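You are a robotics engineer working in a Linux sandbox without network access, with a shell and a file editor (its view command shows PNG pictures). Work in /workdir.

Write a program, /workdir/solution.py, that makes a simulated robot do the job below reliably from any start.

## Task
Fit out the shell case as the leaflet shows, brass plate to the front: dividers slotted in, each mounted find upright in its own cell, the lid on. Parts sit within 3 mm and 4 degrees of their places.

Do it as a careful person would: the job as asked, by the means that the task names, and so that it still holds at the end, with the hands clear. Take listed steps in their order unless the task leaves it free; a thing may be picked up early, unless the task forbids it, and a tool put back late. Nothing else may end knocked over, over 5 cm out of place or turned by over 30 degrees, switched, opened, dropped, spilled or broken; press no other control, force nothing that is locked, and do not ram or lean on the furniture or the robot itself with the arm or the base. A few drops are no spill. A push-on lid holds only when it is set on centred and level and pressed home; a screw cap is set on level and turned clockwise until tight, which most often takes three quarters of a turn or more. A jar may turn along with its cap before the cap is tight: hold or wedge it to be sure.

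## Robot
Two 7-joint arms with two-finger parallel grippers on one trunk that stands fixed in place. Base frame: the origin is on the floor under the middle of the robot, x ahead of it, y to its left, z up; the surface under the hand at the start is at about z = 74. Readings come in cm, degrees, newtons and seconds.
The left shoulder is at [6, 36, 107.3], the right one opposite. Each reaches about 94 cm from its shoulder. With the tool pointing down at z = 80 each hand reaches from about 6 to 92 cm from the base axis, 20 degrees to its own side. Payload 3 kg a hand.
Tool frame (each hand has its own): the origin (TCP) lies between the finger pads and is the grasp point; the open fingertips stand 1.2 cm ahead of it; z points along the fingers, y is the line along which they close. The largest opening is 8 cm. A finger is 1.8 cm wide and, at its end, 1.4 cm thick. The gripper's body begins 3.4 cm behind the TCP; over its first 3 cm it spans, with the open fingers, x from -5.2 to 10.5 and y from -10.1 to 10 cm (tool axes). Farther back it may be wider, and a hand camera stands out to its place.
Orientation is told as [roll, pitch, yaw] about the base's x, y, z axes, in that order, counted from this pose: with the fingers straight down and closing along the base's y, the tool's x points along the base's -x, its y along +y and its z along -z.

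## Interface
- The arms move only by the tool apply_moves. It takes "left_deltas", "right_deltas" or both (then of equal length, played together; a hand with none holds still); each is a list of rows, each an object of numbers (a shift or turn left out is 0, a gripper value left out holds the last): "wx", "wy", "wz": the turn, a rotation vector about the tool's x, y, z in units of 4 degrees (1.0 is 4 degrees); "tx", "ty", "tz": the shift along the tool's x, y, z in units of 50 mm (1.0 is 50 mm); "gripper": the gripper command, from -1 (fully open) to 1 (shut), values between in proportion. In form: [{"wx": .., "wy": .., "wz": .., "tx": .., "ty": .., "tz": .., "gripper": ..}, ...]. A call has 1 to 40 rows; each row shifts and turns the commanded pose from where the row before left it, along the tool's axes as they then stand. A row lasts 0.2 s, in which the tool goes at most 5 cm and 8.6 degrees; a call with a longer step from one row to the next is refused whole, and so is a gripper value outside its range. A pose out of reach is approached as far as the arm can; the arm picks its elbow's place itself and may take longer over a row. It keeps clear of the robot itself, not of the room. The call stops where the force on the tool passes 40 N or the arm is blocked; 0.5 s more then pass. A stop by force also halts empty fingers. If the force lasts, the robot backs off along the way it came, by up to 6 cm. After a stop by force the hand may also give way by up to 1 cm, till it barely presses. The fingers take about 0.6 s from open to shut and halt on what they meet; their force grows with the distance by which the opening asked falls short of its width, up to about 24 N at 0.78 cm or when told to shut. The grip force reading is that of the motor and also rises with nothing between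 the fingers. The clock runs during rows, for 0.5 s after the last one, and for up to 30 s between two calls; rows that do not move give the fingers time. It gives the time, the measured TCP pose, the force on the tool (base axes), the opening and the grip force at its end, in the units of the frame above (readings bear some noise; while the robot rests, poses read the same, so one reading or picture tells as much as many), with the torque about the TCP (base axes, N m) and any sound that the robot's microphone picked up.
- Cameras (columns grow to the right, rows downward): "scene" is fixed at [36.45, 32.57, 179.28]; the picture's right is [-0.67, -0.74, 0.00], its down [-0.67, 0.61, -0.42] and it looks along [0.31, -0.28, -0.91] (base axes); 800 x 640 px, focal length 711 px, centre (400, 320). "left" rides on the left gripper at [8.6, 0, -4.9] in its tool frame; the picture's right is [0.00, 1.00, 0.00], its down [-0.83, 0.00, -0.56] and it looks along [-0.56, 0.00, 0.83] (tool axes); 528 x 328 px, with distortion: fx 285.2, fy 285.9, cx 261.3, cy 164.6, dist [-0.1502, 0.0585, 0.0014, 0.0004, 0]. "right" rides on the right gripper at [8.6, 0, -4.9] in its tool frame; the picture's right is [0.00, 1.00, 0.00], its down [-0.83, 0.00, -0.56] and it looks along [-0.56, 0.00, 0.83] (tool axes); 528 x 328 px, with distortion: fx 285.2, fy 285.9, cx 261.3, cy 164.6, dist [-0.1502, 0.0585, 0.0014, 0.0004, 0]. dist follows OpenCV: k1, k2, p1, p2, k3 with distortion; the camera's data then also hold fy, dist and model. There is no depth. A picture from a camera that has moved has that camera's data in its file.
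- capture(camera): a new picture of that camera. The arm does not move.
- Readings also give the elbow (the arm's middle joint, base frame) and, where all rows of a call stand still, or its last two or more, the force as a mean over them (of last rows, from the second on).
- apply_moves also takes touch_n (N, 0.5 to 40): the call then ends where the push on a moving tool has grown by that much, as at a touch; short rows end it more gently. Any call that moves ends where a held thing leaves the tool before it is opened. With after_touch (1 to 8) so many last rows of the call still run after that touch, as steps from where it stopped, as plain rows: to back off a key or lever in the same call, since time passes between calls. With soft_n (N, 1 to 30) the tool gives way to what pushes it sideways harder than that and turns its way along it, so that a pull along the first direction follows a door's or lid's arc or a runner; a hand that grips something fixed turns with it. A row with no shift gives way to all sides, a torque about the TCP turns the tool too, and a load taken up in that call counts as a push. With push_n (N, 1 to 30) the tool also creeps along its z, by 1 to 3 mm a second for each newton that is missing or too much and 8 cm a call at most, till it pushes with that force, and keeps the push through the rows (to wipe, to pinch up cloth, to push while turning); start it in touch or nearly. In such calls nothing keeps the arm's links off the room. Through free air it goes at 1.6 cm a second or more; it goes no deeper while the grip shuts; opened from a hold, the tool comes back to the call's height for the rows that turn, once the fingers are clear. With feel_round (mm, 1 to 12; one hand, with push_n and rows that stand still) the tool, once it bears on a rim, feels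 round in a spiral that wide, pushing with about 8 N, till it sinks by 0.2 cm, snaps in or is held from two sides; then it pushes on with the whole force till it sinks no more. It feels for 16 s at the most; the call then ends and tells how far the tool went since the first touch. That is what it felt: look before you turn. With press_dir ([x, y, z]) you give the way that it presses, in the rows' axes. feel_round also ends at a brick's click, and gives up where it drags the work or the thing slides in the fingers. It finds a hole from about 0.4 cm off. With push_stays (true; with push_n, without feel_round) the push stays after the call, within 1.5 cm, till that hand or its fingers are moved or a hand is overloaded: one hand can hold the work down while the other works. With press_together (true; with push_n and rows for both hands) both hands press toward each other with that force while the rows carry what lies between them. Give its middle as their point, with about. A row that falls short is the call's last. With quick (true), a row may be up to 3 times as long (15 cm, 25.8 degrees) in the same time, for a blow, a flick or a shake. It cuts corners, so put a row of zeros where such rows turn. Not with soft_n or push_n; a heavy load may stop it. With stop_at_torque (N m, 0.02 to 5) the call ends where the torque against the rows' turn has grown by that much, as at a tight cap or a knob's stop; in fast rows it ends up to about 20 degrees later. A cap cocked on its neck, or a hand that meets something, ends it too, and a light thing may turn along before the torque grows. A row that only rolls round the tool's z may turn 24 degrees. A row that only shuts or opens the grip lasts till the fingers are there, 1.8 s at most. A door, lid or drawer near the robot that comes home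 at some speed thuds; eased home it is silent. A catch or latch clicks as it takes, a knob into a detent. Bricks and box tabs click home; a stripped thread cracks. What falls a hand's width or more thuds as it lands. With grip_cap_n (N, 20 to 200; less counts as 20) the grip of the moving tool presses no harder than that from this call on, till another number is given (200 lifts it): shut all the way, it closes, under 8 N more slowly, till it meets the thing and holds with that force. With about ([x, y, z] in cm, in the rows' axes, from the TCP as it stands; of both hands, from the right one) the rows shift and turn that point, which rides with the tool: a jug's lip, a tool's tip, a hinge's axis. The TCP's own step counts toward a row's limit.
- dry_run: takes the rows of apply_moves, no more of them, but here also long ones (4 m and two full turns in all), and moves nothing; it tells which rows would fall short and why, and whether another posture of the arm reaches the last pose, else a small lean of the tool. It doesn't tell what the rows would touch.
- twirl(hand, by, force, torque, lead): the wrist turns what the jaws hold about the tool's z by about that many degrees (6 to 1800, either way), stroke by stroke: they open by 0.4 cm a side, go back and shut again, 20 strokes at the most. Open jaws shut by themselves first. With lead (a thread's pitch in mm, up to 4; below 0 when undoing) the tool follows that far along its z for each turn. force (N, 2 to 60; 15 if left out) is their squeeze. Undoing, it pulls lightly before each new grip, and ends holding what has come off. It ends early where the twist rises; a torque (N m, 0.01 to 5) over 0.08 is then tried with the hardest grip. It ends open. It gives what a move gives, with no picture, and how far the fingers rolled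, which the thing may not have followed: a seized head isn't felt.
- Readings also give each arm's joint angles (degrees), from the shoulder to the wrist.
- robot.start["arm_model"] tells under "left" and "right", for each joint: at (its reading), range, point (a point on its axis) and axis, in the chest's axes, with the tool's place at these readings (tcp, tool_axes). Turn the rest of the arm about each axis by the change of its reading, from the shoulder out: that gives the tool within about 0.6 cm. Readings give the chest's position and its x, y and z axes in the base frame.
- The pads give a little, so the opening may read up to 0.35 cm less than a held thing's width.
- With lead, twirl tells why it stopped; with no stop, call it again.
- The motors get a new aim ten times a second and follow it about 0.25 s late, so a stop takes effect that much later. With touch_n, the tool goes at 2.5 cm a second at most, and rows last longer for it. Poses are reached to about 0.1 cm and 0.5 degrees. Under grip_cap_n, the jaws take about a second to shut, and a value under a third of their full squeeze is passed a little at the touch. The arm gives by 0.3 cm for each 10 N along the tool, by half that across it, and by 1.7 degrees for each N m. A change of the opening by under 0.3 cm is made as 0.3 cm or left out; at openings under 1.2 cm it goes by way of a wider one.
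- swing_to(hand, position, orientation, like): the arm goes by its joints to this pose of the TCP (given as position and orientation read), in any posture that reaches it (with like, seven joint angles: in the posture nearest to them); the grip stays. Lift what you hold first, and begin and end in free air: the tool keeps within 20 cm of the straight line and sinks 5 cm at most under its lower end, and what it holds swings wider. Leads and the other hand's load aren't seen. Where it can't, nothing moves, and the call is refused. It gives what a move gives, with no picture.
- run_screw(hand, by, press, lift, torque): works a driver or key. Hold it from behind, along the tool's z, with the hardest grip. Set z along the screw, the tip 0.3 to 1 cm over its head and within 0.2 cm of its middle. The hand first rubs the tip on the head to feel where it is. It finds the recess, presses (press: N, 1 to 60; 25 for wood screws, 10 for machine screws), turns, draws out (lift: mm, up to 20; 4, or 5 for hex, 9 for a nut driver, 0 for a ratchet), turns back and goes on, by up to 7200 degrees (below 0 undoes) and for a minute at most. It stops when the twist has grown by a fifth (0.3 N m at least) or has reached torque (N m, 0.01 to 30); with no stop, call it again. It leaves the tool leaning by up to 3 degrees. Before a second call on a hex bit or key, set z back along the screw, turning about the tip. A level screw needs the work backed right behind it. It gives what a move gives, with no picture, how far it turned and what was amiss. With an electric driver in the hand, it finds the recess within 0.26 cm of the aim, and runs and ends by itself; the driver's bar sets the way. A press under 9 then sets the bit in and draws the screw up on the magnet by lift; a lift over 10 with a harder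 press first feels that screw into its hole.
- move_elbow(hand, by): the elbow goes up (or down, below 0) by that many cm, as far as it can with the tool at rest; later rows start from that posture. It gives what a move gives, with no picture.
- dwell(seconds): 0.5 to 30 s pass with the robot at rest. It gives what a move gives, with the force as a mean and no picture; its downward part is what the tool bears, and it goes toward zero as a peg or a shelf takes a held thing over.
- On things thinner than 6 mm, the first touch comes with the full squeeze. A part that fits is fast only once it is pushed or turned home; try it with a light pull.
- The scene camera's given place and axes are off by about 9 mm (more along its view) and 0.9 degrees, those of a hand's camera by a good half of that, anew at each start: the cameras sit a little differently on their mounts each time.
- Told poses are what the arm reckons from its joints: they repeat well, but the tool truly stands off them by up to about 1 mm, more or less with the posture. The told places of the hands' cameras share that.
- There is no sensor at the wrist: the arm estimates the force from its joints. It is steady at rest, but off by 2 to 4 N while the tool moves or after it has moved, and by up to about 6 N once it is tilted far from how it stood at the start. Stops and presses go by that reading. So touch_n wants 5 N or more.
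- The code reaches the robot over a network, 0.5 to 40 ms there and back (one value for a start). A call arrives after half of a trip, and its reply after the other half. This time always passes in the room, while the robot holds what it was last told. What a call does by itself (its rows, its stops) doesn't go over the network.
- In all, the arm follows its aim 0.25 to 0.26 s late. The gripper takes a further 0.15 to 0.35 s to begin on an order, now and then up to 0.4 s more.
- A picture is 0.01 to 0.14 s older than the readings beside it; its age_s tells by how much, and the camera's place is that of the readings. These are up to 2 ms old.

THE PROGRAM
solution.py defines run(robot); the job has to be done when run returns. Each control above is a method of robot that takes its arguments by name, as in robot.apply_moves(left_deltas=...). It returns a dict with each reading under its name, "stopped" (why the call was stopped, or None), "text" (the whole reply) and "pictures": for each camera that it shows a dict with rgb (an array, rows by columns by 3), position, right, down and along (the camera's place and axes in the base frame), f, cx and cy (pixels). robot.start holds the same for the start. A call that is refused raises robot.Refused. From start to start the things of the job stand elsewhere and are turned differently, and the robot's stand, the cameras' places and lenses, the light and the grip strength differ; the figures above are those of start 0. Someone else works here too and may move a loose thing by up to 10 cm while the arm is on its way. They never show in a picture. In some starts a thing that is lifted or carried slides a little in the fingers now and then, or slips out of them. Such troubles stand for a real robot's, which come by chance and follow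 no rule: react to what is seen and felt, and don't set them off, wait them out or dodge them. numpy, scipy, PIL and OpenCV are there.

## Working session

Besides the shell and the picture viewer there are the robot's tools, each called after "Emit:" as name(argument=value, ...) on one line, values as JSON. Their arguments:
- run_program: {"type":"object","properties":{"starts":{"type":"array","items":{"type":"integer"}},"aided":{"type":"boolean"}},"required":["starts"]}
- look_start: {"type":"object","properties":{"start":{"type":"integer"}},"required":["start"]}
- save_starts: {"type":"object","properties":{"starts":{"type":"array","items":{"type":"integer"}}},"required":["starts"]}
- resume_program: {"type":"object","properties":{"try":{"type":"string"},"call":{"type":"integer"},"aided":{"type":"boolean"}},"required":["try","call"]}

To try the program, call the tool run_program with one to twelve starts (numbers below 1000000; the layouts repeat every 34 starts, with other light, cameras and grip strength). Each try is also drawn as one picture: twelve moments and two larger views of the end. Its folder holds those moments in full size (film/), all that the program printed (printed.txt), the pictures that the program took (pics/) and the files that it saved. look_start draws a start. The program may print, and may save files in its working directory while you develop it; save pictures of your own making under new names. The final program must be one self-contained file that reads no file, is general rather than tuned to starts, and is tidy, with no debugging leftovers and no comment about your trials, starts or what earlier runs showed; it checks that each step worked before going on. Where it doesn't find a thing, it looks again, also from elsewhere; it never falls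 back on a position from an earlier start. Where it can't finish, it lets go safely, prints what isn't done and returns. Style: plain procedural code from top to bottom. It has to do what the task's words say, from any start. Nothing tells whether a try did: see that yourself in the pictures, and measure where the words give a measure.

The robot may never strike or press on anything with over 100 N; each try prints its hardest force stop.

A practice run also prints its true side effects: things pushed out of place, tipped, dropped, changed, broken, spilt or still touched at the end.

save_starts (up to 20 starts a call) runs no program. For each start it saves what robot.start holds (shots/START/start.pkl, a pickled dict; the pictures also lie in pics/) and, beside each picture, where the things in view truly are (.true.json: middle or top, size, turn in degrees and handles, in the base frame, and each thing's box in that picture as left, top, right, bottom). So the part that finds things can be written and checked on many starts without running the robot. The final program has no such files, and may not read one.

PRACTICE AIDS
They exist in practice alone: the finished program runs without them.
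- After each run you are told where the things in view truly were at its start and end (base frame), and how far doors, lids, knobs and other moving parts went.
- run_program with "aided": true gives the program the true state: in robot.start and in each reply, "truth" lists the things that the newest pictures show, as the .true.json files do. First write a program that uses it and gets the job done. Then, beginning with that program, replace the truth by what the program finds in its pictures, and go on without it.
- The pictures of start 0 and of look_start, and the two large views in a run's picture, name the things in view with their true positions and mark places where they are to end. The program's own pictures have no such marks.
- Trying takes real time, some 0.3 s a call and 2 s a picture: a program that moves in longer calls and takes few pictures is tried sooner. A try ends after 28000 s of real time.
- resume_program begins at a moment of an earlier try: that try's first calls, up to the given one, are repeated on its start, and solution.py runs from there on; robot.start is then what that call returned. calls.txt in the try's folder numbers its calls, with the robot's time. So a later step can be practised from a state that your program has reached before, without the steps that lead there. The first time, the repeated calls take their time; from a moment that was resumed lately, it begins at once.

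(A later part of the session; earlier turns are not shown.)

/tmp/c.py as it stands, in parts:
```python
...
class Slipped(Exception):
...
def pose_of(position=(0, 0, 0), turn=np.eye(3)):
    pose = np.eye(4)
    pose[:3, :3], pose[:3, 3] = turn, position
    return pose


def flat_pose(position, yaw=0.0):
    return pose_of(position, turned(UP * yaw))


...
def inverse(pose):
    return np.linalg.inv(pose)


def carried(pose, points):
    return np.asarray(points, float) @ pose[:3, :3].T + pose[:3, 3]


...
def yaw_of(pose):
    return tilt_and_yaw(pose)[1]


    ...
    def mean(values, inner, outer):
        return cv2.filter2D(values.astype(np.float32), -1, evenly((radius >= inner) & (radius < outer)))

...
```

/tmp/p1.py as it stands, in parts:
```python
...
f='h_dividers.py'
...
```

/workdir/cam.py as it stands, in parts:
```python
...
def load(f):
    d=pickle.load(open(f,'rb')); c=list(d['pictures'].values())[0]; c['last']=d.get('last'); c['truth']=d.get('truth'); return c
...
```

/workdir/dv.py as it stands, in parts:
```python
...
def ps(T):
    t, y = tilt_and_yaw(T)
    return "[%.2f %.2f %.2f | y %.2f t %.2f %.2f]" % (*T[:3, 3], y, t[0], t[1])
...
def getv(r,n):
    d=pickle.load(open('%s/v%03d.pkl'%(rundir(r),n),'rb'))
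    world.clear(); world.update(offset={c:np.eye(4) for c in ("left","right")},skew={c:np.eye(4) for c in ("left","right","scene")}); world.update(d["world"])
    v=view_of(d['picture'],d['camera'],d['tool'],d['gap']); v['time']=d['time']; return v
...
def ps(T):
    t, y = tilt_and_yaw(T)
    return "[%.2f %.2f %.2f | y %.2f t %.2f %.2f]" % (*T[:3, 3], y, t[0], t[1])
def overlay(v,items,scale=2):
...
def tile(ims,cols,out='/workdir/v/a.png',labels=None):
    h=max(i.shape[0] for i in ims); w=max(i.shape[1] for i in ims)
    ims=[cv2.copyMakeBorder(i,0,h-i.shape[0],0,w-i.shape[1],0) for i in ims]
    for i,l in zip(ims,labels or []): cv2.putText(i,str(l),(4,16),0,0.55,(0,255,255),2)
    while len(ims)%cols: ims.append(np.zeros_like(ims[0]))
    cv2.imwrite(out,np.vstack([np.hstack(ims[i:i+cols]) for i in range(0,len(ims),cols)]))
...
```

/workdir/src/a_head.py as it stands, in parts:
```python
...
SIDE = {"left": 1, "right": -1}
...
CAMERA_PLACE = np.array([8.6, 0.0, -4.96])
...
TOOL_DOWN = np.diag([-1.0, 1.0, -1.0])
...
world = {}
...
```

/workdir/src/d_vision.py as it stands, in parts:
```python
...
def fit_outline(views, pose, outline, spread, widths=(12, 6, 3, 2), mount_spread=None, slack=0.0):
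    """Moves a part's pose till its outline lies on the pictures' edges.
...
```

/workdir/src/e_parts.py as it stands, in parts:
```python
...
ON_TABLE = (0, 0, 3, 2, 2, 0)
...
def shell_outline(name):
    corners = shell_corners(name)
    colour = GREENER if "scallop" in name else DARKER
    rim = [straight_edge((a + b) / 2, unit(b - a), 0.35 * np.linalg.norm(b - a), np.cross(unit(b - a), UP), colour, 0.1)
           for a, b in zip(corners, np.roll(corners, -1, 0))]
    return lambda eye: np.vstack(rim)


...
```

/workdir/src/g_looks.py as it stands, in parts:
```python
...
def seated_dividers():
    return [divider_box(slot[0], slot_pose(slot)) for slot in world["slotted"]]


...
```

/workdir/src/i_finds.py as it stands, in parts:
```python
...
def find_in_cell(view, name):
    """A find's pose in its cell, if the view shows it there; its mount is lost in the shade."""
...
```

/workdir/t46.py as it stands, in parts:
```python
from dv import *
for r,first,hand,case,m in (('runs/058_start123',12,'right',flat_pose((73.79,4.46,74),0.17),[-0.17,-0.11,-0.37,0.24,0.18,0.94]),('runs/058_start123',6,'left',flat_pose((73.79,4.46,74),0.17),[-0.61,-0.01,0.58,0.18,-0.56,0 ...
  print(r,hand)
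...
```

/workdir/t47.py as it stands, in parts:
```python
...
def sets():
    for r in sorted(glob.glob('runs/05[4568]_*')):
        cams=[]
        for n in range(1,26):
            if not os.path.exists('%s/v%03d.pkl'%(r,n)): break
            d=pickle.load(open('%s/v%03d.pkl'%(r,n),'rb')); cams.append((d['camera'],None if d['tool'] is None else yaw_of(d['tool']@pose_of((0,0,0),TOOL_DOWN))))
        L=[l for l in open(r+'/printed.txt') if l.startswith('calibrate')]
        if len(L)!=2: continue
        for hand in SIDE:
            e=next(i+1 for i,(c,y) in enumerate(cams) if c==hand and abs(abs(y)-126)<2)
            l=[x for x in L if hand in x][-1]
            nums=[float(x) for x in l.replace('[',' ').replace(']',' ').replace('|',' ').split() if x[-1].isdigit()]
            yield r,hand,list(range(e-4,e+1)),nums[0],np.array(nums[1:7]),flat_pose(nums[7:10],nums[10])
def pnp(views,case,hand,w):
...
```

```bash
cd /workdir; grep -v '^$' runs/059_start123/printed.txt | sed -n '/EVENT slip 1/,/MARK slotted/p' | cut -c1-220 | head -70; sed -n '236,246p' runs/059_start123/calls.txt | cut -c1-200
```

```text
EVENT slip 1 view 32 [79.69 35.95 82.66] long divider [77.1, 32.7, 75.0] y-3 t90; long divider [84.4, 32.2, 76.1] y-3 t0
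MARK slip1 call 146 t=292
   bar [76.27 32.46 76.59 | y -2.00 t 1.00 -0.04] [77.04 32.62 74.81 | y -3.07 t 2.94 55.65] share 0.75 grey 2.91 other 0.09
   bar [76.27 32.46 76.59 | y -1.73 t 1.96 29.95] [77.03 32.64 74.94 | y -3.25 t 3.91 72.57] share 0.87 grey 2.93 other 0.07
   bar [76.27 32.46 76.59 | y -1.42 t 2.70 59.94] [77.04 32.63 74.86 | y -3.13 t 3.53 66.34] share 0.84 grey 2.91 other 0.09
   bar [76.27 32.46 76.59 | y -1.00 t 3.14 89.95] [76.98 32.67 75.13 | y -2.81 t 4.76 92.46] share 0.98 grey 2.96 other 0.04
   bar [76.27 32.46 76.59 | y -0.26 t 2.97 119.96] [76.98 32.67 75.14 | y -2.81 t 4.76 92.67] share 0.98 grey 2.96 other 0.04
   bar [76.27 32.46 76.59 | y 1.75 t 0.68 149.98] [76.97 32.67 75.14 | y -2.79 t 4.76 92.87] share 0.98 grey 2.96 other 0.04
   bar [76.59 35.46 76.62 | y -12.00 t -8.24 1.75] [77.18 33.60 74.70 | y -7.52 t -0.26 38.83] share 0.65 grey 2.90 other 0.10
   bar [76.59 35.46 76.62 | y -14.26 t -1.21 31.03] [77.26 34.67 74.62 | y -7.56 t 0.98 47.01] share 0.66 grey 2.77 other 0.23
   bar [76.59 35.46 76.62 | y -16.87 t 7.53 59.88] [76.97 32.70 75.16 | y -3.73 t 5.26 92.37] share 0.96 grey 2.96 other 0.04
   bar [76.59 35.46 76.62 | y -20.42 t 18.71 88.03] [76.97 32.70 75.16 | y -3.75 t 5.28 92.59] share 0.96 grey 2.96 other 0.04
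   bar [76.59 35.46 76.62 | y -26.54 t 34.65 114.52] [76.96 32.70 75.17 | y -3.82 t 5.34 92.83] share 0.96 grey 2.96 other 0.04
   bar [76.59 35.46 76.62 | y -42.74 t 65.85 133.60] [76.95 32.83 75.22 | y -5.64 t 6.38 93.36] share 0.92 grey 2.96 other 0.04
   bar [76.53 29.14 76.47 | y 12.00 t 14.04 2.98] [77.01 30.74 74.74 | y 2.19 t 5.08 41.79] share 0.66 grey 2.81 other 0.19
   bar [76.53 29.14 76.47 | y 15.87 t 6.43 32.33] [76.98 29.65 74.58 | y 2.37 t 4.10 55.15] share 0.57 grey 2.61 other 0.39
   bar [76.53 29.14 76.47 | y 20.32 t -4.10 60.89] [76.88 29.85 75.01 | y 4.34 t 0.86 93.02] share 0.75 grey 2.65 other 0.35
   bar [76.53 29.14 76.47 | y 26.36 t -18.71 88.03] [76.94 32.60 75.22 | y -0.71 t 3.61 93.20] share 0.94 grey 2.96 other 0.04
   bar [76.53 29.14 76.47 | y 36.61 t -40.98 111.69] [76.92 31.92 75.17 | y 3.70 t 1.17 94.02] share 0.87 grey 2.93 other 0.07
   bar [76.53 29.14 76.47 | y 62.35 t -84.84 120.09] [76.92 31.88 75.17 | y 4.13 t 0.88 94.41] share 0.85 grey 2.92 other 0.08
   bar [68.33 4.46 76.50 | y 0.82 t 0.00 0.00] [68.33 4.46 76.50 | y 0.82 t 0.00 0.00] share 0.00 grey 0.71 other 0.44
   slot -0.21 best 1.92
   score 1.92 ['0.06', '9.07']
FALLEN 33 [76.98 32.67 75.14 | y -3.07 t -4.47 -87.09]
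      T long divider [77.1, 32.7, 75.0] -3.0 90
      T long divider [84.4, 32.2, 76.1] -3.0 0
   ways [] tilt 87
divider ('long', (3.1, 0.0), 0.0) left merit 0.35 [84.37 32.20 74.80 | y 177.13 t 0.00 0.00] 2.2 180
   hover 37 [0.11 0.06 0.00 | y -0.11 t 0.00 0.00] 0.99 [0.   0.   0.14 0.02 0.01 0.  ]
   gripped left t=330 [84.40 35.81 77.00 | y -93.03 t 0.18 -0.31] F [0.2, 0.2, -2.6] gap 0.36 31.7  
   check_case 38 [-0.03 0.02 0.00 | y -0.02 t 0.00 0.00] 0.92
   on wall [0.08 0.02 -0.01 | y -0.32 t 0.10 -0.10]
   held 39 [-0.00 0.02 0.00 | y 0.18 t 0.00 0.00] (np.float64(0.8876404494382022), array([0.  , 0.  , 0.13, 0.02, 0.01, 0.  ]))
   check_case 40 [-0.01 -0.04 0.00 | y 0.12 t 0.00 0.00] 1.0
   step [0.01 0.12 3.64 | y -0.06 t 3.00 0.09] [-0.5, 0.9, -1.3]
   step [0.06 -0.12 3.40 | y -0.07 t 2.90 -0.21] [1.4, -2.9, -0.8]
   step [0.08 -0.12 2.47 | y -0.46 t 0.20 -0.00] [-0.2, 0.1, 0.9]
   step D [-0.01 -0.15 0.00 | y -0.26 t -0.40 0.10] [0.5, 2.4, 4.0]
   bar [67.83 3.26 77.55 | y 4.00 t 2.68 0.19] [68.28 4.23 76.60 | y 0.74 t 0.32 3.69] share 0.99 grey 2.89 other 0.02
   bar [67.83 3.26 77.55 | y 4.72 t 0.34 30.11] [68.36 3.29 76.58 | y 0.77 t 0.41 0.88] share 0.84 grey 2.78 other 0.03
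   bar [67.83 3.26 77.55 | y 5.55 t -2.56 59.98] [67.61 3.86 76.97 | y 0.79 t -0.21 38.23] share 0.88 grey 1.68 other 0.14
   bar [67.83 3.26 77.55 | y 6.69 t -6.28 89.78] [67.35 3.64 78.13 | y 1.73 t -2.23 113.70] share 0.76 grey 2.10 other 0.18
   bar [67.83 3.26 77.55 | y 8.66 t -11.61 119.40] [67.35 3.64 78.13 | y 1.76 t -2.25 113.87] share 0.76 grey 2.10 other 0.18
   bar [67.83 3.26 77.55 | y 14.01 t -22.53 148.19] [67.39 4.27 78.48 | y 1.46 t -2.21 126.19] share 0.65 grey 2.34 other 0.26
   bar [67.69 6.25 77.71 | y 0.00 t -0.45 0.00] [68.26 5.75 76.60 | y 0.63 t 0.11 3.81] share 0.89 grey 2.77 other 0.03
   bar [67.69 6.25 77.71 | y -0.12 t -0.40 30.00] [68.26 5.75 76.60 | y 0.63 t 0.10 4.01] share 0.88 grey 2.77 other 0.03
   bar [67.69 6.25 77.71 | y -0.26 t -0.27 60.00] [67.58 5.73 76.99 | y 0.64 t -0.33 38.30] share 0.85 grey 1.64 other 0.12
   bar [67.69 6.25 77.71 | y -0.45 t -0.00 90.00] [67.34 5.92 78.10 | y -0.49 t -0.06 113.14] share 0.74 grey 2.06 other 0.18
   bar [67.69 6.25 77.71 | y -0.77 t 0.54 120.00] [67.34 5.92 78.11 | y -0.30 t -0.24 113.47] share 0.74 grey 2.07 other 0.18
   bar [67.69 6.25 77.71 | y -1.66 t 2.02 149.98] [67.38 5.35 78.49 | y 0.77 t -1.46 126.10] share 0.63 grey 2.31 other 0.24
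   bar [87.50 8.96 81.01 | y 2.00 t 0.65 0.02] [88.81 9.50 80.24 | y 1.55 t 2.31 -17.37] share 0.27 grey 1.62 other 0.14
   bar [87.50 8.96 81.01 | y 2.17 t -0.46 30.00] [89.31 9.52 80.21 | y 2.59 t -0.16 50.94] share 0.28 grey 1.49 other 0.22
   bar [87.50 8.96 81.01 | y 2.37 t -1.70 59.98] [89.16 9.79 80.29 | y 1.75 t 0.01 56.84] share 0.29 grey 1.52 other 0.19
   bar [87.50 8.96 81.01 | y 2.65 t -3.14 89.95] [89.18 9.75 80.20 | y 2.73 t -0.78 66.81] share 0.28 grey 1.57 other 0.16
   bar [87.50 8.96 81.01 | y 3.12 t -4.97 119.89] [88.56 10.12 80.53 | y 0.96 t -3.81 152.70] share 0.29 grey 1.60 other 0.12
   bar [87.50 8.96 81.01 | y 4.42 t -8.17 149.77] [87.97 9.62 80.60 | y 11.75 t -17.37 154.91] share 0.30 grey 1.64 other 0.14
   bar [68.27 4.59 76.50 | y 0.62 t 0.00 0.00] [68.36 4.59 76.57 | y 0.60 t 0.02 0.12] share 0.91 grey 2.91 other 0.02
   slot 1.86 best 1.93
   score 2.06 ['2.46', '0.25']
FALLEN 41 [68.36 4.59 76.57 | y 0.60 t 0.02 0.12]
      T long divider [77.1, 32.7, 75.0] -3.0 90
      T long divider [68.3, 4.7, 76.5] 0.0 0
RESULT divider [0.08 0.00 0.07 | y -0.03 t 0.02 0.12]
   bar [76.36 32.61 76.27 | y -4.00 t -0.75 0.05] [77.03 32.65 74.80 | y -3.53 t 2.58 52.67] share 0.90 grey 2.90 other 0.10
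   bar [76.36 32.61 76.27 | y -4.20 t 1.41 29.98] [77.04 32.66 74.78 | y -3.46 t 2.87 57.05] share 0.89 grey 2.90 other 0.10
   bar [76.36 32.61 76.27 | y -4.43 t 3.73 59.89] [77.06 32.65 74.74 | y -3.54 t 3.47 66.49] share 0.91 grey 2.90 other 0.10
   bar [76.36 32.61 76.27 | y -4.75 t 6.28 89.78] [77.02 32.67 74.84 | y -3.50 t 4.02 75.27] share 0.92 grey 2.90 other 0.10
   bar [76.36 32.61 76.27 | y -5.30 t 9.28 119.64] [77.01 32.67 74.85 | y -3.51 t 4.13 76.89] share 0.92 grey 2.91 other 0.09
   bar [76.36 32.61 76.27 | y -6.81 t 13.87 149.35] [77.01 32.67 74.87 | y -3.53 t 4.24 78.35] share 0.92 grey 2.91 other 0.09
   bar [76.44 29.00 76.35 | y 10.00 t 12.01 2.12] [76.91 29.93 74.73 | y 0.57 t 3.76 51.05] share 0.79 grey 2.61 other 0.39
236 467.2 s apply_moves
237 469.9 s apply_moves
238 470.8 s apply_moves
239 471.7 s apply_moves
240 472.6 s apply_moves
241 475.3 s apply_moves
242 476.6 s apply_moves
243 478.9 s apply_moves
244 482.0 s apply_moves
245 484.1 s apply_moves
246 484.1 s capture
```

```bash
cd /workdir; grep -v '^$' runs/059_start123/printed.txt | grep -n "sand dollar\|call 675\|MARK\|case slid" | cut -c1-200 | tail -32; grep -v '^$' runs/059_start123/printed.txt | grep -B6 -A6 "call 675" | cut -c1-200; cat chk.py
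```

```text
7:MARK looked call 40 t=68
23:MARK tidied call 87 t=165
25:case slid [65.23 4.42 74.00 | y 0.82 t 0.00 0.00] {'case': np.float64(8.589533516433633), 'left': 0.0, 'right': 0.0}
34:MARK drawn call 130 t=259
40:MARK slip1 call 146 t=292
294:MARK slotted call 466 t=839
306:   measure white sand dollar 85 [74.63 -22.34 74.72 | y 0.00 t 0.00 0.00] 1.0 off -11.5
307:place white sand dollar right merit 0.80 yaw 38
311:      T mounted white sand dollar [71.2, -3.1, 80.9] 70.0 0
314:   CELL white sand dollar 88 [-0.22 0.20 0.02 | y -3.50 t 0.00 0.00] score 1.32 share 1.00
315:      T mounted white sand dollar [71.2, -3.1, 76.1] 69.0 0
319:   CELL white sand dollar 89 [-0.84 0.20 -0.16 | y -0.00 t 0.00 0.00] score 1.38 share 1.00
320:      T mounted white sand dollar [71.2, -3.0, 76.1] 71.0 0
321:RES white sand dollar twist lag -0.08 0.0 wanted [ 0.22 -0.2 ] 3.5 left [ 0.84 -0.21] 0.0
325:   CELL white sand dollar 90 [0.01 0.08 -0.15 | y -0.00 t 0.00 0.00] score 1.26 share 1.00
326:      T mounted white sand dollar [72.1, -3.1, 76.1] 71.0 0
327:RES white sand dollar push lag -0.08 0.0 wanted [ 0.84 -0.21] 0.0 left [-0.01 -0.08] 0.0
357:EVENT call 675 t=1173 left [65.58 3.85 78.50 | y -4.33 t -0.19 0.11] gap 0.0 stopped in row 5 (left hand): the force on the tool passed its limit at 40 N (the readings are from after the stop); th
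405:MARK slip2 call 805 t=1375
448:MARK placed call 924 t=1562
450:case slid [70.18 3.65 74.00 | y -0.09 t 0.00 0.00] {'case': np.float64(3.854972108874591), 'left': np.float64(3.4474607584751027), 'right': np.float64(3.513616879714519)}
458:   CELL white sand dollar 137 [-0.08 -0.01 -0.15 | y -0.50 t 0.00 0.00] score 1.27 share 1.00
459:      T mounted white sand dollar [76.9, -3.3, 76.1] 71.0 0
478:MARK checked call 967 t=1645
490:MARK shut call 1001 t=1694
500:MARK end call 1033 t=1778
   check_case 100 [0.03 0.01 0.00 | y 0.07 t 0.00 0.00] 0.65
      T mounted orange starfish [65.5, 3.9, 80.6] 66.0 1
   in cell True [0.03 -0.01 0.00 | y 0.03 t -0.02 -0.14] [-1.3, 3.6, -0.4] 3.61
   check_case 101 [0.06 0.15 0.00 | y -0.09 t 0.00 0.00] 0.7
   CELL orange starfish 101 [0.09 -0.19 0.01 | y -3.56 t 0.00 0.00] score 0.90 share 0.68
      T mounted orange starfish [65.3, 3.8, 76.2] 66.0 0
EVENT call 675 t=1173 left [65.58 3.85 78.50 | y -4.33 t -0.19 0.11] gap 0.0 stopped in row 5 (left hand): the force on the tool passed its limit at 40 N (the readings are from after the stop); the co
   press left [0.09 -0.19 0.00 | y -3.56 t 0.00 0.00] tips 2.10
   preload [-0.05  0.14 -0.27] [2.2, -1.2, 6.3]
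   check_case 102 [-0.04 -0.22 0.00 | y -0.05 t 0.00 0.00] 0.94
   CELL orange starfish 102 [-0.09 -0.04 0.01 | y -0.08 t 0.00 0.00] score 1.03 share 0.73
      T mounted orange starfish [65.3, 3.9, 76.2] 70.0 0
RES orange starfish twist lag -0.08 0.0 wanted [-0.09  0.19] 3.6 left [0.09 0.04] 0.1
"""errors of the finds by truth: chk.py RUNGLOB.."""
import pickle,glob,sys,re,numpy as np
from dv import FINDS,wrapped
def errors(T):
    D=[t for t in T if 'divider' in t['name'] and abs(t['foot_top_z'][0]-75.2)<0.1]; C=[t for t in T if t['name']=='shell case']
    cen=np.mean([t['centre'][:2] for t in (D if len(D)==4 else [])+C],0)
    yaws=[wrapped(t['yaw'],90) for t in D+C]; yaw=np.mean(yaws)
    R=np.array([[np.cos(np.radians(yaw)),-np.sin(np.radians(yaw))],[np.sin(np.radians(yaw)),np.cos(np.radians(yaw))]])
    out={}
    for t in T:
        n=t['name'].replace('mounted ','')
        if n in FINDS:
            r,c=divmod(FINDS.index(n),3)
            e=R.T@(np.array(t['centre'][:2])-cen)-((1-r)*6.2,(1-c)*7)
            out[n]=(*e,wrapped(t['yaw']+90-yaw,72 if 'star' in n or 'dollar' in n else 360))
    return out,yaw
if __name__=='__main__':
  for r in sorted(sum([glob.glob('/workdir/runs/%s*'%a) for a in sys.argv[1:]],[])):
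    try: A,ya=errors(pickle.load(open(r+'/m_checked.pkl','rb'))['world']['truth']); B,yb=errors(pickle.load(open(r+'/m_end.pkl','rb'))['world']['truth'])
    except Exception as e: print(r,'-',e); continue
    M={}
    for l in open(r+'/printed.txt'):
        m=re.match(r'\s+CELL (.*) (\d+) \[(\S+) (\S+) \S+ \| y (\S+)',l)
        if m: M[m[1]]=tuple(map(float,m.groups()[2:]))
    print('==',r,ya,yb)
    for n in FINDS: print('  %-18s'%n,*['%5.2f %5.2f %5.1f |'%(X[n]) if n in X else ' '*17+' |' for X in (M,A,B)])
```

```bash
cd /workdir; grep -v '^$' runs/059_start123/printed.txt | grep -v "^   bar" | sed -n '/RESULT divider/,/MARK slotted/p' | cut -c1-420 | sed -n '2,34p'; cat > t54.py <<'E'
from dv import *
r='runs/059_start123'
ims=[];lab=[]
for n in (88,89,90,137):
    v=getv(r,n); name='white sand dollar'; v['n']=n
    find_in_cell.__globals__['ps']=ps
    p=find_in_cell(v,name); print(v['camera'],ps(v['pose']@pose_of((0,0,0),TOOL_DOWN)),ps(world['case']),[t['centre'] for t in world['truth'] if t['name']=='shell case'])
    ims.append(overlay(v,[(p,shell_outline(name))],1.4)); lab.append(n)
tile(ims,2,labels=lab)
E
python3 t54.py
```

```text
   slot 0.02 best 1.80
   score 1.80 ['0.07', '9.94']
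FALLEN 44 [77.01 32.67 74.87 | y -2.67 t -5.48 -101.38]
      T long divider [77.1, 32.7, 75.0] -3.0 90
      T long divider [68.3, 4.7, 76.5] 0.0 0
   ways [] tilt 102
   shoved left t=425 [77.36 40.30 76.00 | y -3.43 t 0.00 0.00] F [0.7, 0.4, -0.2] gap 0.0 25.2  
   board 47 [69.74 33.04 74.00 | y -2.89 t 0.00 0.00] [69.37 32.94 74.00 | y -2.96 t 0.00 0.00] [0.22, 0.22, 0.22, 0.2]
   board 48 [69.74 33.04 74.00 | y -2.89 t 0.00 0.00] [67.16 32.43 74.00 | y -2.75 t 0.00 0.00] [0.29, 0.27, 0.32, 0.37]
   slot 0.02 best 1.74
   score 1.74 ['0.09', '8.52']
FALLEN 49 [76.39 28.44 75.22 | y -4.93 t -6.07 -85.82]
      T long divider [76.5, 28.5, 75.0] -5.0 90
      T long divider [68.3, 4.7, 76.5] 0.0 0
   ways [] tilt 86
EVENT call 241 t=475 left [77.22 38.11 76.39 | y -4.13 t 0.19 -0.11] gap 0.03 stopped in row 11 (left hand): the force on the tool passed its limit at 94 N (the readings are from after the stop); the commanded pose is now the me []
   shoved left t=475 [77.22 38.11 76.39 | y -4.13 t 0.19 -0.11] F [-1.0, -1.5, 5.8] gap 0.03 0.9 stopped in row 11 (left hand): the force on the tool passed  
   board 52 [67.16 32.43 74.00 | y -2.75 t 0.00 0.00] [67.22 32.52 74.00 | y -2.64 t 0.00 0.00] [0.24, 0.17, 0.21, 0.21]
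   board 53 [67.16 32.43 74.00 | y -2.75 t 0.00 0.00] [67.25 32.39 74.00 | y -2.72 t 0.00 0.00] [0.39, 0.3, 0.29, 0.24]
   slot 0.02 best 1.80
   score 1.80 ['0.15', '8.20']
FALLEN 54 [76.31 26.51 75.08 | y -3.38 t -5.72 -86.55]
      T long divider [76.4, 26.6, 75.0] -4.0 90
      T long divider [68.3, 4.4, 76.5] -1.0 0
   ways [0.28, 0.27, 0.22, 0.21, 0.17, 0.11] tilt 87
   at fallen 0.03 left t=532 [75.78 18.07 76.00 | y 86.57 t -0.40 0.02] F [1.5, 1.1, -0.1] gap 3.64 0.4  
   gripped left t=535 [75.78 18.07 76.01 | y 86.57 t -0.40 0.02] F [1.6, 1.4, -0.9] gap 2.5 31.2  
   giver 0.05 0.10 left t=565 [66.49 -0.35 98.50 | y 179.93 t -45.00 -0.06] F [1.2, 0.9, -1.6] gap 2.5 31.2  
   taker 0.09 0.31 right t=572 [54.34 -1.58 98.64 | y -0.23 t 45.10 -0.29] F [-0.3, 3.3, 1.6] gap 0.36 32.0  
EVENT elbow left [24.0, 61.48, 116.8] [-70.0, 72.9, 91.3, 110.4, -34.4, 59.3, -153.0] [66.46, 25.44, 104.17]
   check_case 58 [-0.04 0.16 0.00 | y 0.01 t 0.00 0.00] 0.65
   on wall [-0.01 -0.02 0.32 | y 0.12 t -0.30 0.10]
   held 59 [-0.06 -0.12 0.00 | y 0.91 t 0.00 0.00] (np.float64(0.8571428571428571), array([0.  , 0.  , 0.15, 0.02, 0.01, 0.  ]))
   CELL white sand dollar 88 [0.06 0.25 0.02 | y -3.50 t 0.00 0.00] score 1.32 share 1.00
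right [70.86 -2.87 88.03 | y 15.70 t 11.98 3.40] [65.28 3.85 74.00 | y -0.85 t 0.00 0.00] [[65.4, 3.9, 76.3]]
   CELL white sand dollar 89 [-0.81 0.13 -0.16 | y 0.00 t 0.00 0.00] score 1.37 share 1.00
right [72.16 -3.41 88.08 | y -149.40 t -10.48 -6.02] [65.56 3.90 74.00 | y -0.88 t 0.00 0.00] [[65.4, 3.9, 76.3]]
   CELL white sand dollar 90 [0.06 0.09 -0.15 | y -0.00 t 0.00 0.00] score 1.26 share 1.00
right [72.06 -3.43 88.00 | y -149.30 t -10.70 -6.10] [65.59 3.84 74.00 | y -0.96 t 0.00 0.00] [[65.4, 3.9, 76.3]]
   CELL white sand dollar 137 [0.15 0.09 -0.15 | y -0.50 t 0.00 0.00] score 1.25 share 1.00
right [76.83 -3.61 87.99 | y -164.37 t -11.96 -3.17] [70.23 3.64 74.00 | y -0.19 t 0.00 0.00] [[70.2, 3.7, 76.3]]
```

View /workdir/v/a.png

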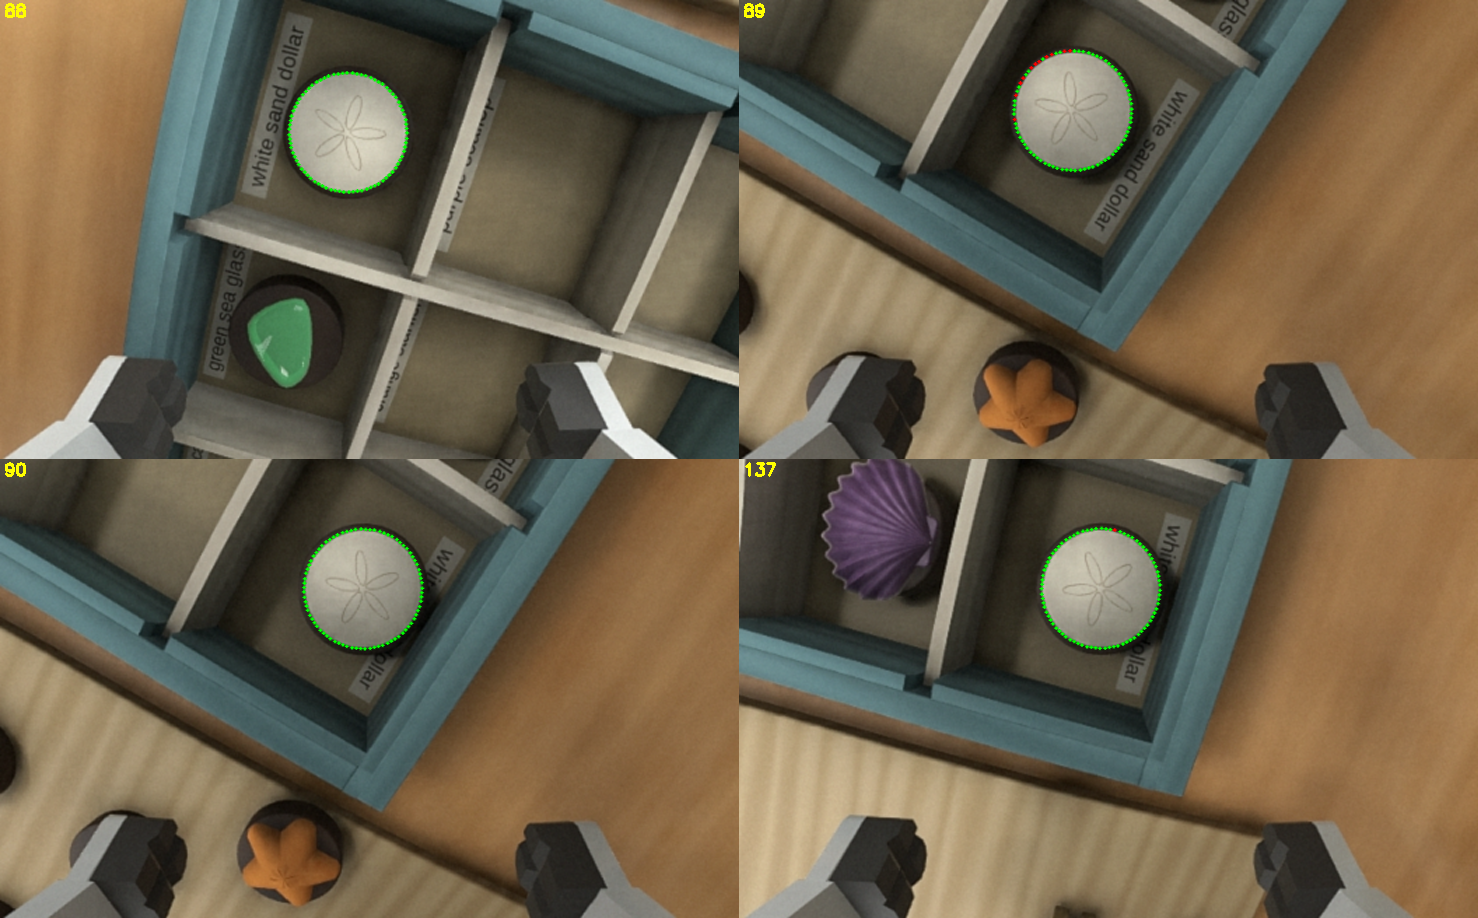

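```bash
cd /workdir; for s in 123 128 129 130 131 132 133 134; do grep -h "^calibrate\|fingers" runs/059_start$s/printed.txt | cut -c1-120; done;  grep -v '^$' runs/059_start123/printed.txt | sed -n '306,327p' | cut -c1-150
```

```text
calibrate left 0.99 [-0.64  0.02  0.5   0.16 -0.56  0.95] [73.79 4.52 74.00 | y 0.26 t 0.00 0.00]
   fingers left 0.93 [-0.01 -0.04  0.01]
calibrate right 0.91 [-0.17 -0.01 -0.51  0.18  0.19  0.94] [73.83 4.30 74.00 | y 0.60 t 0.00 0.00]
   fingers right 0.98 [ 0.02 -0.15 -0.03]
calibrate left 0.97 [ 1.21  0.56  0.02 -0.23  0.38 -0.78] [73.84 4.35 74.00 | y 0.01 t 0.00 0.00]
   fingers left 0.99 [-0.09 -0.   -0.05]
calibrate right 0.97 [ 0.29  0.16  0.24 -0.97  0.49  1.46] [73.82 4.47 74.00 | y -0.12 t 0.00 0.00]
   fingers right 0.97 [-0.04  0.   -0.02]
calibrate left 0.99 [ 0.34  0.11 -0.17  0.12  0.13 -0.01] [73.79 4.48 74.00 | y 0.02 t 0.00 0.00]
   fingers left 0.97 [-0.02  0.    0.01]
calibrate right 0.97 [0.19 0.11 0.23 0.5  0.26 1.4 ] [73.85 4.41 74.00 | y -0.42 t 0.00 0.00]
   fingers right 0.93 [-0.02  0.01 -0.06]
calibrate left 0.97 [ 0.43 -0.09 -0.28  0.51  0.14 -1.23] [73.83 4.51 74.00 | y 0.09 t 0.00 0.00]
   fingers left 0.95 [-0.05  0.01 -0.04]
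calibrate right 0.96 [-0.36  0.31 -0.09  0.08 -0.5  -0.68] [73.85 4.45 74.00 | y 0.16 t 0.00 0.00]
   fingers right 0.95 [-0.03 -0.05  0.04]
calibrate left 0.98 [ 0.32 -0.36 -0.28  0.21  0.13 -0.52] [73.80 -0.45 74.00 | y -0.19 t 0.00 0.00]
   fingers left 0.96 [-0.04  0.01 -0.02]
calibrate right 0.99 [-0.68  0.13 -0.11  0.61  0.12  0.79] [73.75 -0.42 74.00 | y 0.08 t 0.00 0.00]
   fingers right 0.97 [-0.02  0.02 -0.  ]
calibrate left 0.97 [ 0.66  1.08 -0.27  0.17 -0.07 -0.61] [73.76 14.49 74.00 | y 0.16 t 0.00 0.00]
   fingers left 0.99 [-0.04 -0.05 -0.03]
calibrate right 0.98 [-0.1  -0.02  0.   -0.74  0.17 -0.74] [73.81 14.48 74.00 | y 0.01 t 0.00 0.00]
   fingers right 0.97 [-0.02  0.03 -0.04]
calibrate left 0.98 [ 0.25  0.36  0.18  0.02 -0.08  0.41] [73.76 9.44 74.00 | y 0.05 t 0.00 0.00]
   fingers left 0.93 [-0.03 -0.07  0.01]
calibrate right 0.98 [-0.59 -0.04  0.83  0.18  0.16  0.18] [73.73 9.57 74.00 | y -0.14 t 0.00 0.00]
   fingers right 0.89 [0.01 0.05 0.03]
calibrate left 0.98 [-0.09 -0.04 -0.67 -0.56  0.34 -0.35] [78.77 9.56 74.00 | y 0.14 t 0.00 0.00]
   fingers left 0.99 [-0.02 -0.04 -0.1 ]
calibrate right 0.97 [-0.1  -0.56 -0.02  0.11  0.22  0.58] [78.80 9.52 74.00 | y -0.02 t 0.00 0.00]
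   fingers right 0.98 [-0.03  0.02 -0.02]
   measure white sand dollar 85 [74.63 -22.34 74.72 | y 0.00 t 0.00 0.00] 1.0 off -11.5
place white sand dollar right merit 0.80 yaw 38
   hover 86 [0.40 0.00 0.00 | y 0.00 t 0.00 0.00] 0.52
   gripped right t=919 [74.97 -22.35 76.24 | y 38.23 t 0.25 -0.31] F [-2.6, 2.3, 1.3] gap 3.64 19.0  
   check_case 87 [0.02 -0.05 0.00 | y 0.07 t 0.00 0.00] 0.85
      T mounted white sand dollar [71.2, -3.1, 80.9] 70.0 0
   in cell True [0.00 0.02 0.04 | y -0.45 t 0.12 -0.16] [-1.4, 2.9, 0.4] 3.64
   check_case 88 [0.28 0.05 0.00 | y -0.03 t 0.00 0.00] 0.87
   CELL white sand dollar 88 [-0.22 0.20 0.02 | y -3.50 t 0.00 0.00] score 1.32 share 1.00
      T mounted white sand dollar [71.2, -3.1, 76.1] 69.0 0
   press right [-0.22 0.20 0.00 | y -3.50 t 0.00 0.00] tips 1.91
   preload [-0.13  0.02 -0.31] [0.4, 1.3, 4.3]
   check_case 89 [0.04 -0.06 0.00 | y -0.08 t 0.00 0.00] 0.68
   CELL white sand dollar 89 [-0.84 0.20 -0.16 | y -0.00 t 0.00 0.00] score 1.38 share 1.00
      T mounted white sand dollar [71.2, -3.0, 76.1] 71.0 0
RES white sand dollar twist lag -0.08 0.0 wanted [ 0.22 -0.2 ] 3.5 left [ 0.84 -0.21] 0.0
   press right [-1.82 0.22 0.00 | y -1.20 t 0.00 0.00] tips 1.88
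   preload [-0.04 -0.17 -0.25] [-1.3, 5.0, 4.9]
   check_case 90 [0.05 0.01 0.00 | y -0.03 t 0.00 0.00] 0.68
   CELL white sand dollar 90 [0.01 0.08 -0.15 | y -0.00 t 0.00 0.00] score 1.26 share 1.00
      T mounted white sand dollar [72.1, -3.1, 76.1] 71.0 0
RES white sand dollar push lag -0.08 0.0 wanted [ 0.84 -0.21] 0.0 left [-0.01 -0.08] 0.0
```

```bash
cd /workdir; cat > t54.py <<'E'
from dv import *
r='runs/059_start123'
ims=[];lab=[]
for n in (89,137):
    v=getv(r,n); name='white sand dollar'; v['n']=n; c0=world['case']
    v['screens']=seated_dividers()
    for tag,ol,sp,w in (('now',case_outline,(0,0,.2,.1,.1,0),(10,5,3,2)),('6dof',case_outline,(.3,.3,.3,.3,.3,.3),(20,10,5,3,2))):
        p,s,d=fit_outline([v],c0,ol,sp,w); print(n,tag,ps(inverse(c0)@p),round(s,2),d)
        ims.append(overlay(v,[(p,case_outline)],1.4)); lab.append('%d %s'%(n,tag))
tile(ims,2,labels=lab)
E
python3 t54.py
```

```text
89 now [0.04 -0.06 0.00 | y -0.08 t 0.00 0.00] 0.68 [0.   0.   0.11 0.02 0.01 0.  ]
89 6dof [-0.55 -0.10 -0.14 | y -0.07 t -0.05 -0.21] 0.98 [0.25 0.22 0.1  0.02 0.02 0.05]
137 now [0.23 0.09 0.00 | y 0.02 t 0.00 0.00] 0.71 [0.   0.   0.11 0.02 0.01 0.  ]
137 6dof [-0.43 0.02 -0.16 | y 0.04 t -0.11 -0.09] 0.99 [0.25 0.23 0.11 0.02 0.02 0.05]
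```

View /workdir/v/a.png

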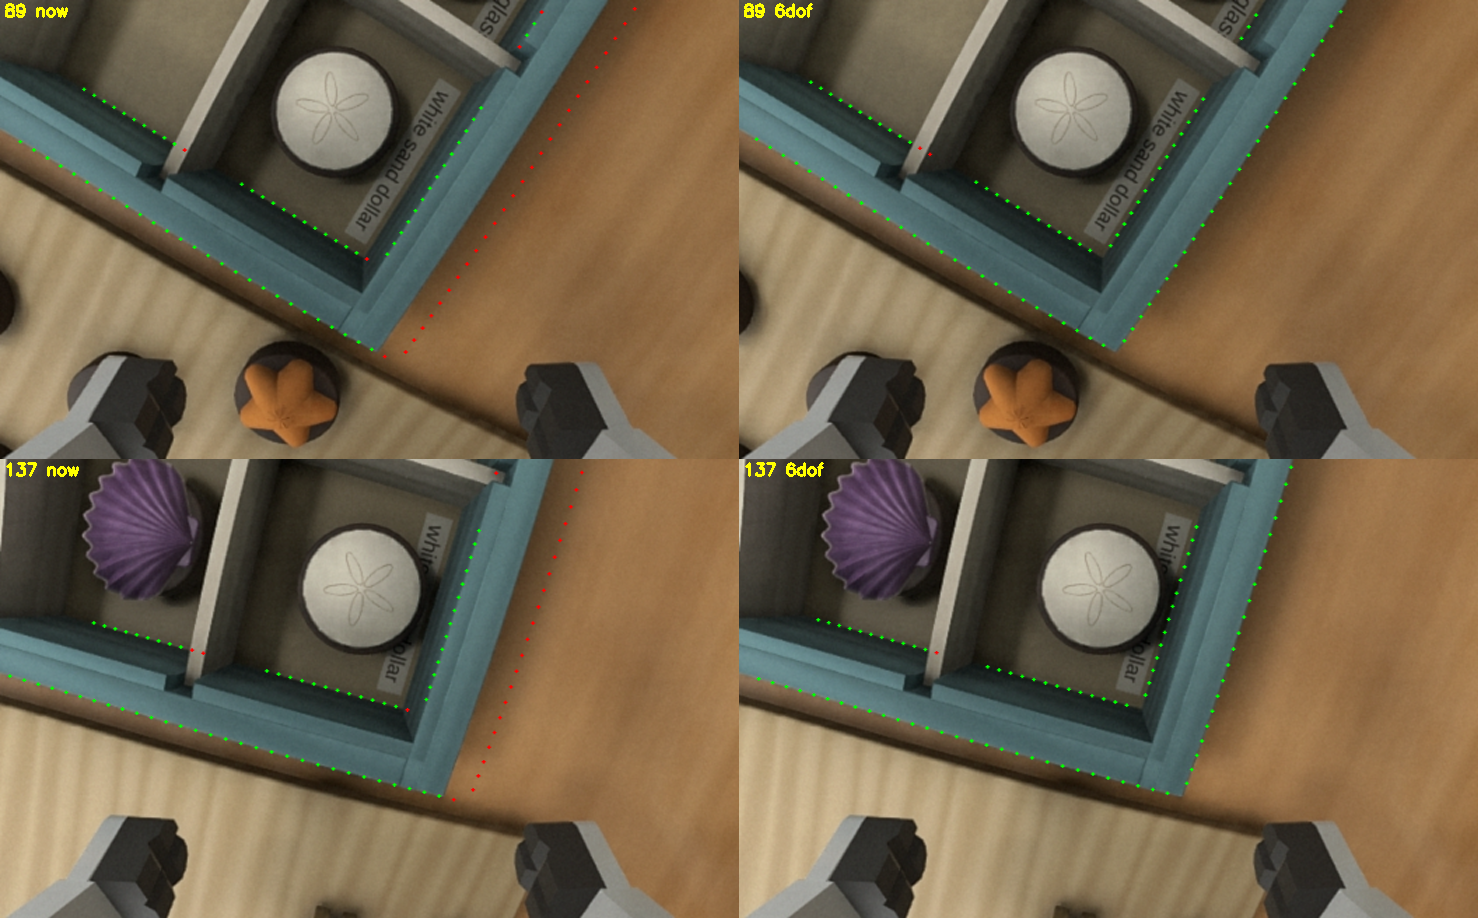

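```bash
cd /workdir; cat > t55.py <<'E'
from dv import *
from t47 import pnp
import io,contextlib,os,re
def calviews(r,hand):
    cams=[]
    for n in range(1,28):
        d=pickle.load(open('%s/v%03d.pkl'%(r,n),'rb')); cams.append((d['camera'],None if d['tool'] is None else yaw_of(d['tool']@pose_of((0,0,0),TOOL_DOWN))))
    e=next(i+1 for i,(c,y) in enumerate(cams) if c==hand and abs(abs(y)-126)<2)
    return list(range(e-4,e+1))
tot={}
for r in sorted(glob.glob('runs/059_*')+glob.glob('runs/058_start122')+glob.glob('runs/056_start10[03]')):
    L=open(r+'/printed.txt').read()
    cell=sorted({int(m[1]) for m in re.finditer(r'CELL .* (\d+) \[',L)})
    for hand in SIDE:
        l=[x for x in L.splitlines() if x.startswith('calibrate '+hand)][-1]
        nums=[float(x) for x in l.replace('[',' ').replace(']',' ').replace('|',' ').split() if x[-1].isdigit()]
        views=[getv(r,n) for n in calviews(r,hand)]; world['mount'][hand]=np.array(nums[1:7])
        c0,s0,_=fit_outline(views,flat_pose(nums[7:10],nums[10]),empty_case_outline,ON_TABLE,(3,2,1.5),(0.6,0.6,0.6,0.5,0.5,0.5)); m0=world['mount'][hand].copy()
        M={'joint':m0,'pnp.15':pnp(views,c0,hand,0.15)[0],'pnp.4':pnp(views,c0,hand,0.4)[0]}
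        E={k:[] for k in M}
        for n in cell:
            v=getv(r,n)
            if v['camera']!=hand: continue
            T=[t for t in world['truth'] if t['name']=='shell case']
            if not T: continue
            v['screens']=seated_dividers(); c=world['case']
            # undo offset and skew: told from the raw tool
            raw=inverse(world['skew'][hand])@v['tool']@inverse(world['offset'][hand])
            told=inverse(world['skew'][hand])@v['told']; told[:3,3]=carried(raw,CAMERA_PLACE); v['told']=told
            for k,m in M.items():
                world['mount'][hand]=m.copy()
                p,s,d=fit_outline([v],c,case_outline,(0,0,.3,.3,.3,.1),(20,10,5,3,2))
                if s>0.8 and d[3:5].max()<0.05: E[k].append((*(p[:3,3]-T[0]['centre']+(0,0,2.3)),))
        if len(E['joint'])>2:
            print(r[5:],hand,len(E['joint']),*['%s %s'%(k,np.std(e,0)) for k,e in E.items()])
            for k,e in E.items(): tot.setdefault(k,[]).extend(e-np.mean(e,0))
for k,e in tot.items(): print(k,np.std(e,0).round(3).tolist(),np.abs(e).max(0))
E
time python3 t55.py
```

```text
058_start122 left 11 joint [0.02 0.02 0.03] pnp.15 [0.05 0.04 0.03] pnp.4 [0.04 0.03 0.03]
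058_start122 right 12 joint [0.1  0.09 0.04] pnp.15 [0.08 0.07 0.04] pnp.4 [0.08 0.07 0.04]
059_start123 left 13 joint [0.23 0.03 0.03] pnp.15 [0.24 0.05 0.03] pnp.4 [0.24 0.04 0.03]
059_start123 right 13 joint [0.18 0.08 0.08] pnp.15 [0.07 0.05 0.07] pnp.4 [0.09 0.04 0.07]
059_start128 left 13 joint [0.31 0.05 0.04] pnp.15 [0.06 0.08 0.04] pnp.4 [0.06 0.07 0.04]
059_start128 right 10 joint [0.04 0.03 0.02] pnp.15 [0.04 0.03 0.03] pnp.4 [0.04 0.03 0.02]
059_start129 left 10 joint [0.03 0.03 0.04] pnp.15 [0.04 0.04 0.05] pnp.4 [0.03 0.04 0.04]
059_start129 right 13 joint [0.06 0.04 0.02] pnp.15 [0.02 0.03 0.02] pnp.4 [0.04 0.03 0.02]
059_start130 left 11 joint [0.03 0.02 0.03] pnp.15 [0.1  0.04 0.04] pnp.4 [0.06 0.03 0.04]
059_start130 right 8 joint [0.07 0.03 0.05] pnp.15 [0.05 0.04 0.04] pnp.4 [0.05 0.04 0.04]
059_start131 left 6 joint [0.02 0.02 0.05] pnp.15 [0.04 0.04 0.06] pnp.4 [0.03 0.03 0.06]
059_start131 right 7 joint [0.03 0.05 0.03] pnp.15 [0.04 0.06 0.04] pnp.4 [0.03 0.05 0.03]
059_start132 left 22 joint [0.05 0.04 0.03] pnp.15 [0.18 0.1  0.04] pnp.4 [0.05 0.06 0.03]
059_start133 left 14 joint [0.06 0.02 0.03] pnp.15 [0.05 0.04 0.03] pnp.4 [0.04 0.03 0.03]
059_start133 right 3 joint [0.07 0.03 0.01] pnp.15 [0.03 0.01 0.02] pnp.4 [0.02 0.02 0.02]
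059_start134 left 27 joint [0.05 0.03 0.03] pnp.15 [0.03 0.04 0.04] pnp.4 [0.03 0.04 0.04]
joint [0.12, 0.044, 0.038] [0.78 0.18 0.15]
pnp.15 [0.101, 0.056, 0.041] [0.82 0.25 0.16]
pnp.4 [0.079, 0.045, 0.039] [0.81 0.22 0.15]
real	0m25.021s
user	0m24.472s
sys	0m0.329s
```

```bash
cd /workdir; cat > t56.py <<'E'
from dv import *
import re
ims=[];lab=[];N=0;bad={}
V={'narrow':((0,0,.2,.1,.1,0),(10,5,3,2)),'wide':((0,0,.2,.1,.1,0),(22,10,5,3,2)),'widez':((0,0,.3,.3,.3,.1),(22,10,5,3,2))}
for r in sorted(glob.glob('runs/05[89]_*')):
    L=open(r+'/printed.txt').read()
    for n in sorted({int(m[1]) for m in re.finditer(r'CELL .* (\d+) \[',L)}):
        v=getv(r,n); T=[t for t in world['truth'] if t['name']=='shell case']
        if not T: continue
        if '058' in r: v['told']=world['skew'][v['camera']]@pose_of(pickle.load(open('%s/v%03d.pkl'%(r,n),'rb'))['picture']['position'],(inverse(world['skew'][v['camera']])@v['told'])[:3,:3])
        v['screens']=seated_dividers(); c=world['case']; N+=1
        F={k:fit_outline([v],c,case_outline,*a) for k,a in V.items()}
        P=np.array([f[0][:2,3] for f in F.values()])
        if np.ptp(P,axis=0).max()>0.12 or min(f[1] for f in F.values())<0.55:
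            print(r[5:],n,*['%s %s %.2f %s|'%(k,f[0][:2,3]-T[0]['centre'][:2],f[1],f[2][3:5]) for k,f in F.items()])
            if len(ims)<6 and abs(F['widez'][0][0,3]-T[0]['centre'][0])>0.5: ims+=[overlay(v,[(F[k][0],case_outline)],1.2) for k in ('narrow','widez')]; lab+=[n,n]
print(N); tile(ims,2,labels=lab)
E
python3 t56.py
```

```text
058_start120 87 narrow [0.04 0.  ] 0.98 [0.01 0.01]| wide [-0.76  0.01] 0.94 [0.01 0.01]| widez [-0.76  0.01] 0.94 [0.01 0.01]|
058_start120 88 narrow [ 0.08 -0.02] 0.97 [0.01 0.01]| wide [-0.71 -0.01] 0.94 [0.01 0.01]| widez [-0.71 -0.01] 0.94 [0.01 0.01]|
058_start124 96 narrow [0.   0.09] 0.95 [0.01 0.01]| wide [-0.76  0.08] 0.95 [0.01 0.01]| widez [-0.77  0.08] 0.94 [0.01 0.02]|
058_start124 127 narrow [0.01 0.09] 0.94 [0.01 0.01]| wide [-0.72  0.08] 0.92 [0.01 0.01]| widez [-0.74  0.07] 0.92 [0.01 0.01]|
059_start123 89 narrow [ 0.19 -0.06] 0.68 [0.02 0.01]| wide [-0.4  -0.04] 0.97 [0.01 0.01]| widez [-0.4  -0.09] 0.98 [0.02 0.02]|
059_start123 90 narrow [ 0.25 -0.05] 0.68 [0.02 0.01]| wide [-0.4  -0.03] 0.96 [0.01 0.01]| widez [-0.39 -0.08] 0.98 [0.02 0.02]|
059_start123 112 narrow [ 0.06 -0.15] 0.97 [0.01 0.01]| wide [-0.84 -0.14] 0.92 [0.01 0.01]| widez [-0.84 -0.15] 0.92 [0.01 0.01]|
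059_start123 137 narrow [0.26 0.03] 0.71 [0.02 0.01]| wide [-0.41  0.04] 0.94 [0.02 0.01]| widez [-0.4  -0.02] 0.98 [0.02 0.02]|
059_start123 141 narrow [-0.04 -0.12] 0.97 [0.01 0.01]| wide [-0.82 -0.11] 0.95 [0.01 0.01]| widez [-0.84 -0.09] 0.95 [0.02 0.02]|
059_start128 115 narrow [ 0.09 -0.05] 0.96 [0.01 0.01]| wide [ 0.09 -0.05] 0.96 [0.01 0.01]| widez [-0.78 -0.05] 0.91 [0.02 0.03]|
059_start128 117 narrow [ 0.08 -0.  ] 0.94 [0.01 0.01]| wide [-0.79 -0.01] 0.95 [0.01 0.01]| widez [-0.81 -0.02] 0.96 [0.01 0.01]|
059_start128 118 narrow [ 0.08 -0.03] 0.97 [0.01 0.01]| wide [-0.79 -0.04] 0.93 [0.01 0.01]| widez [-0.81 -0.04] 0.95 [0.01 0.01]|
329
```

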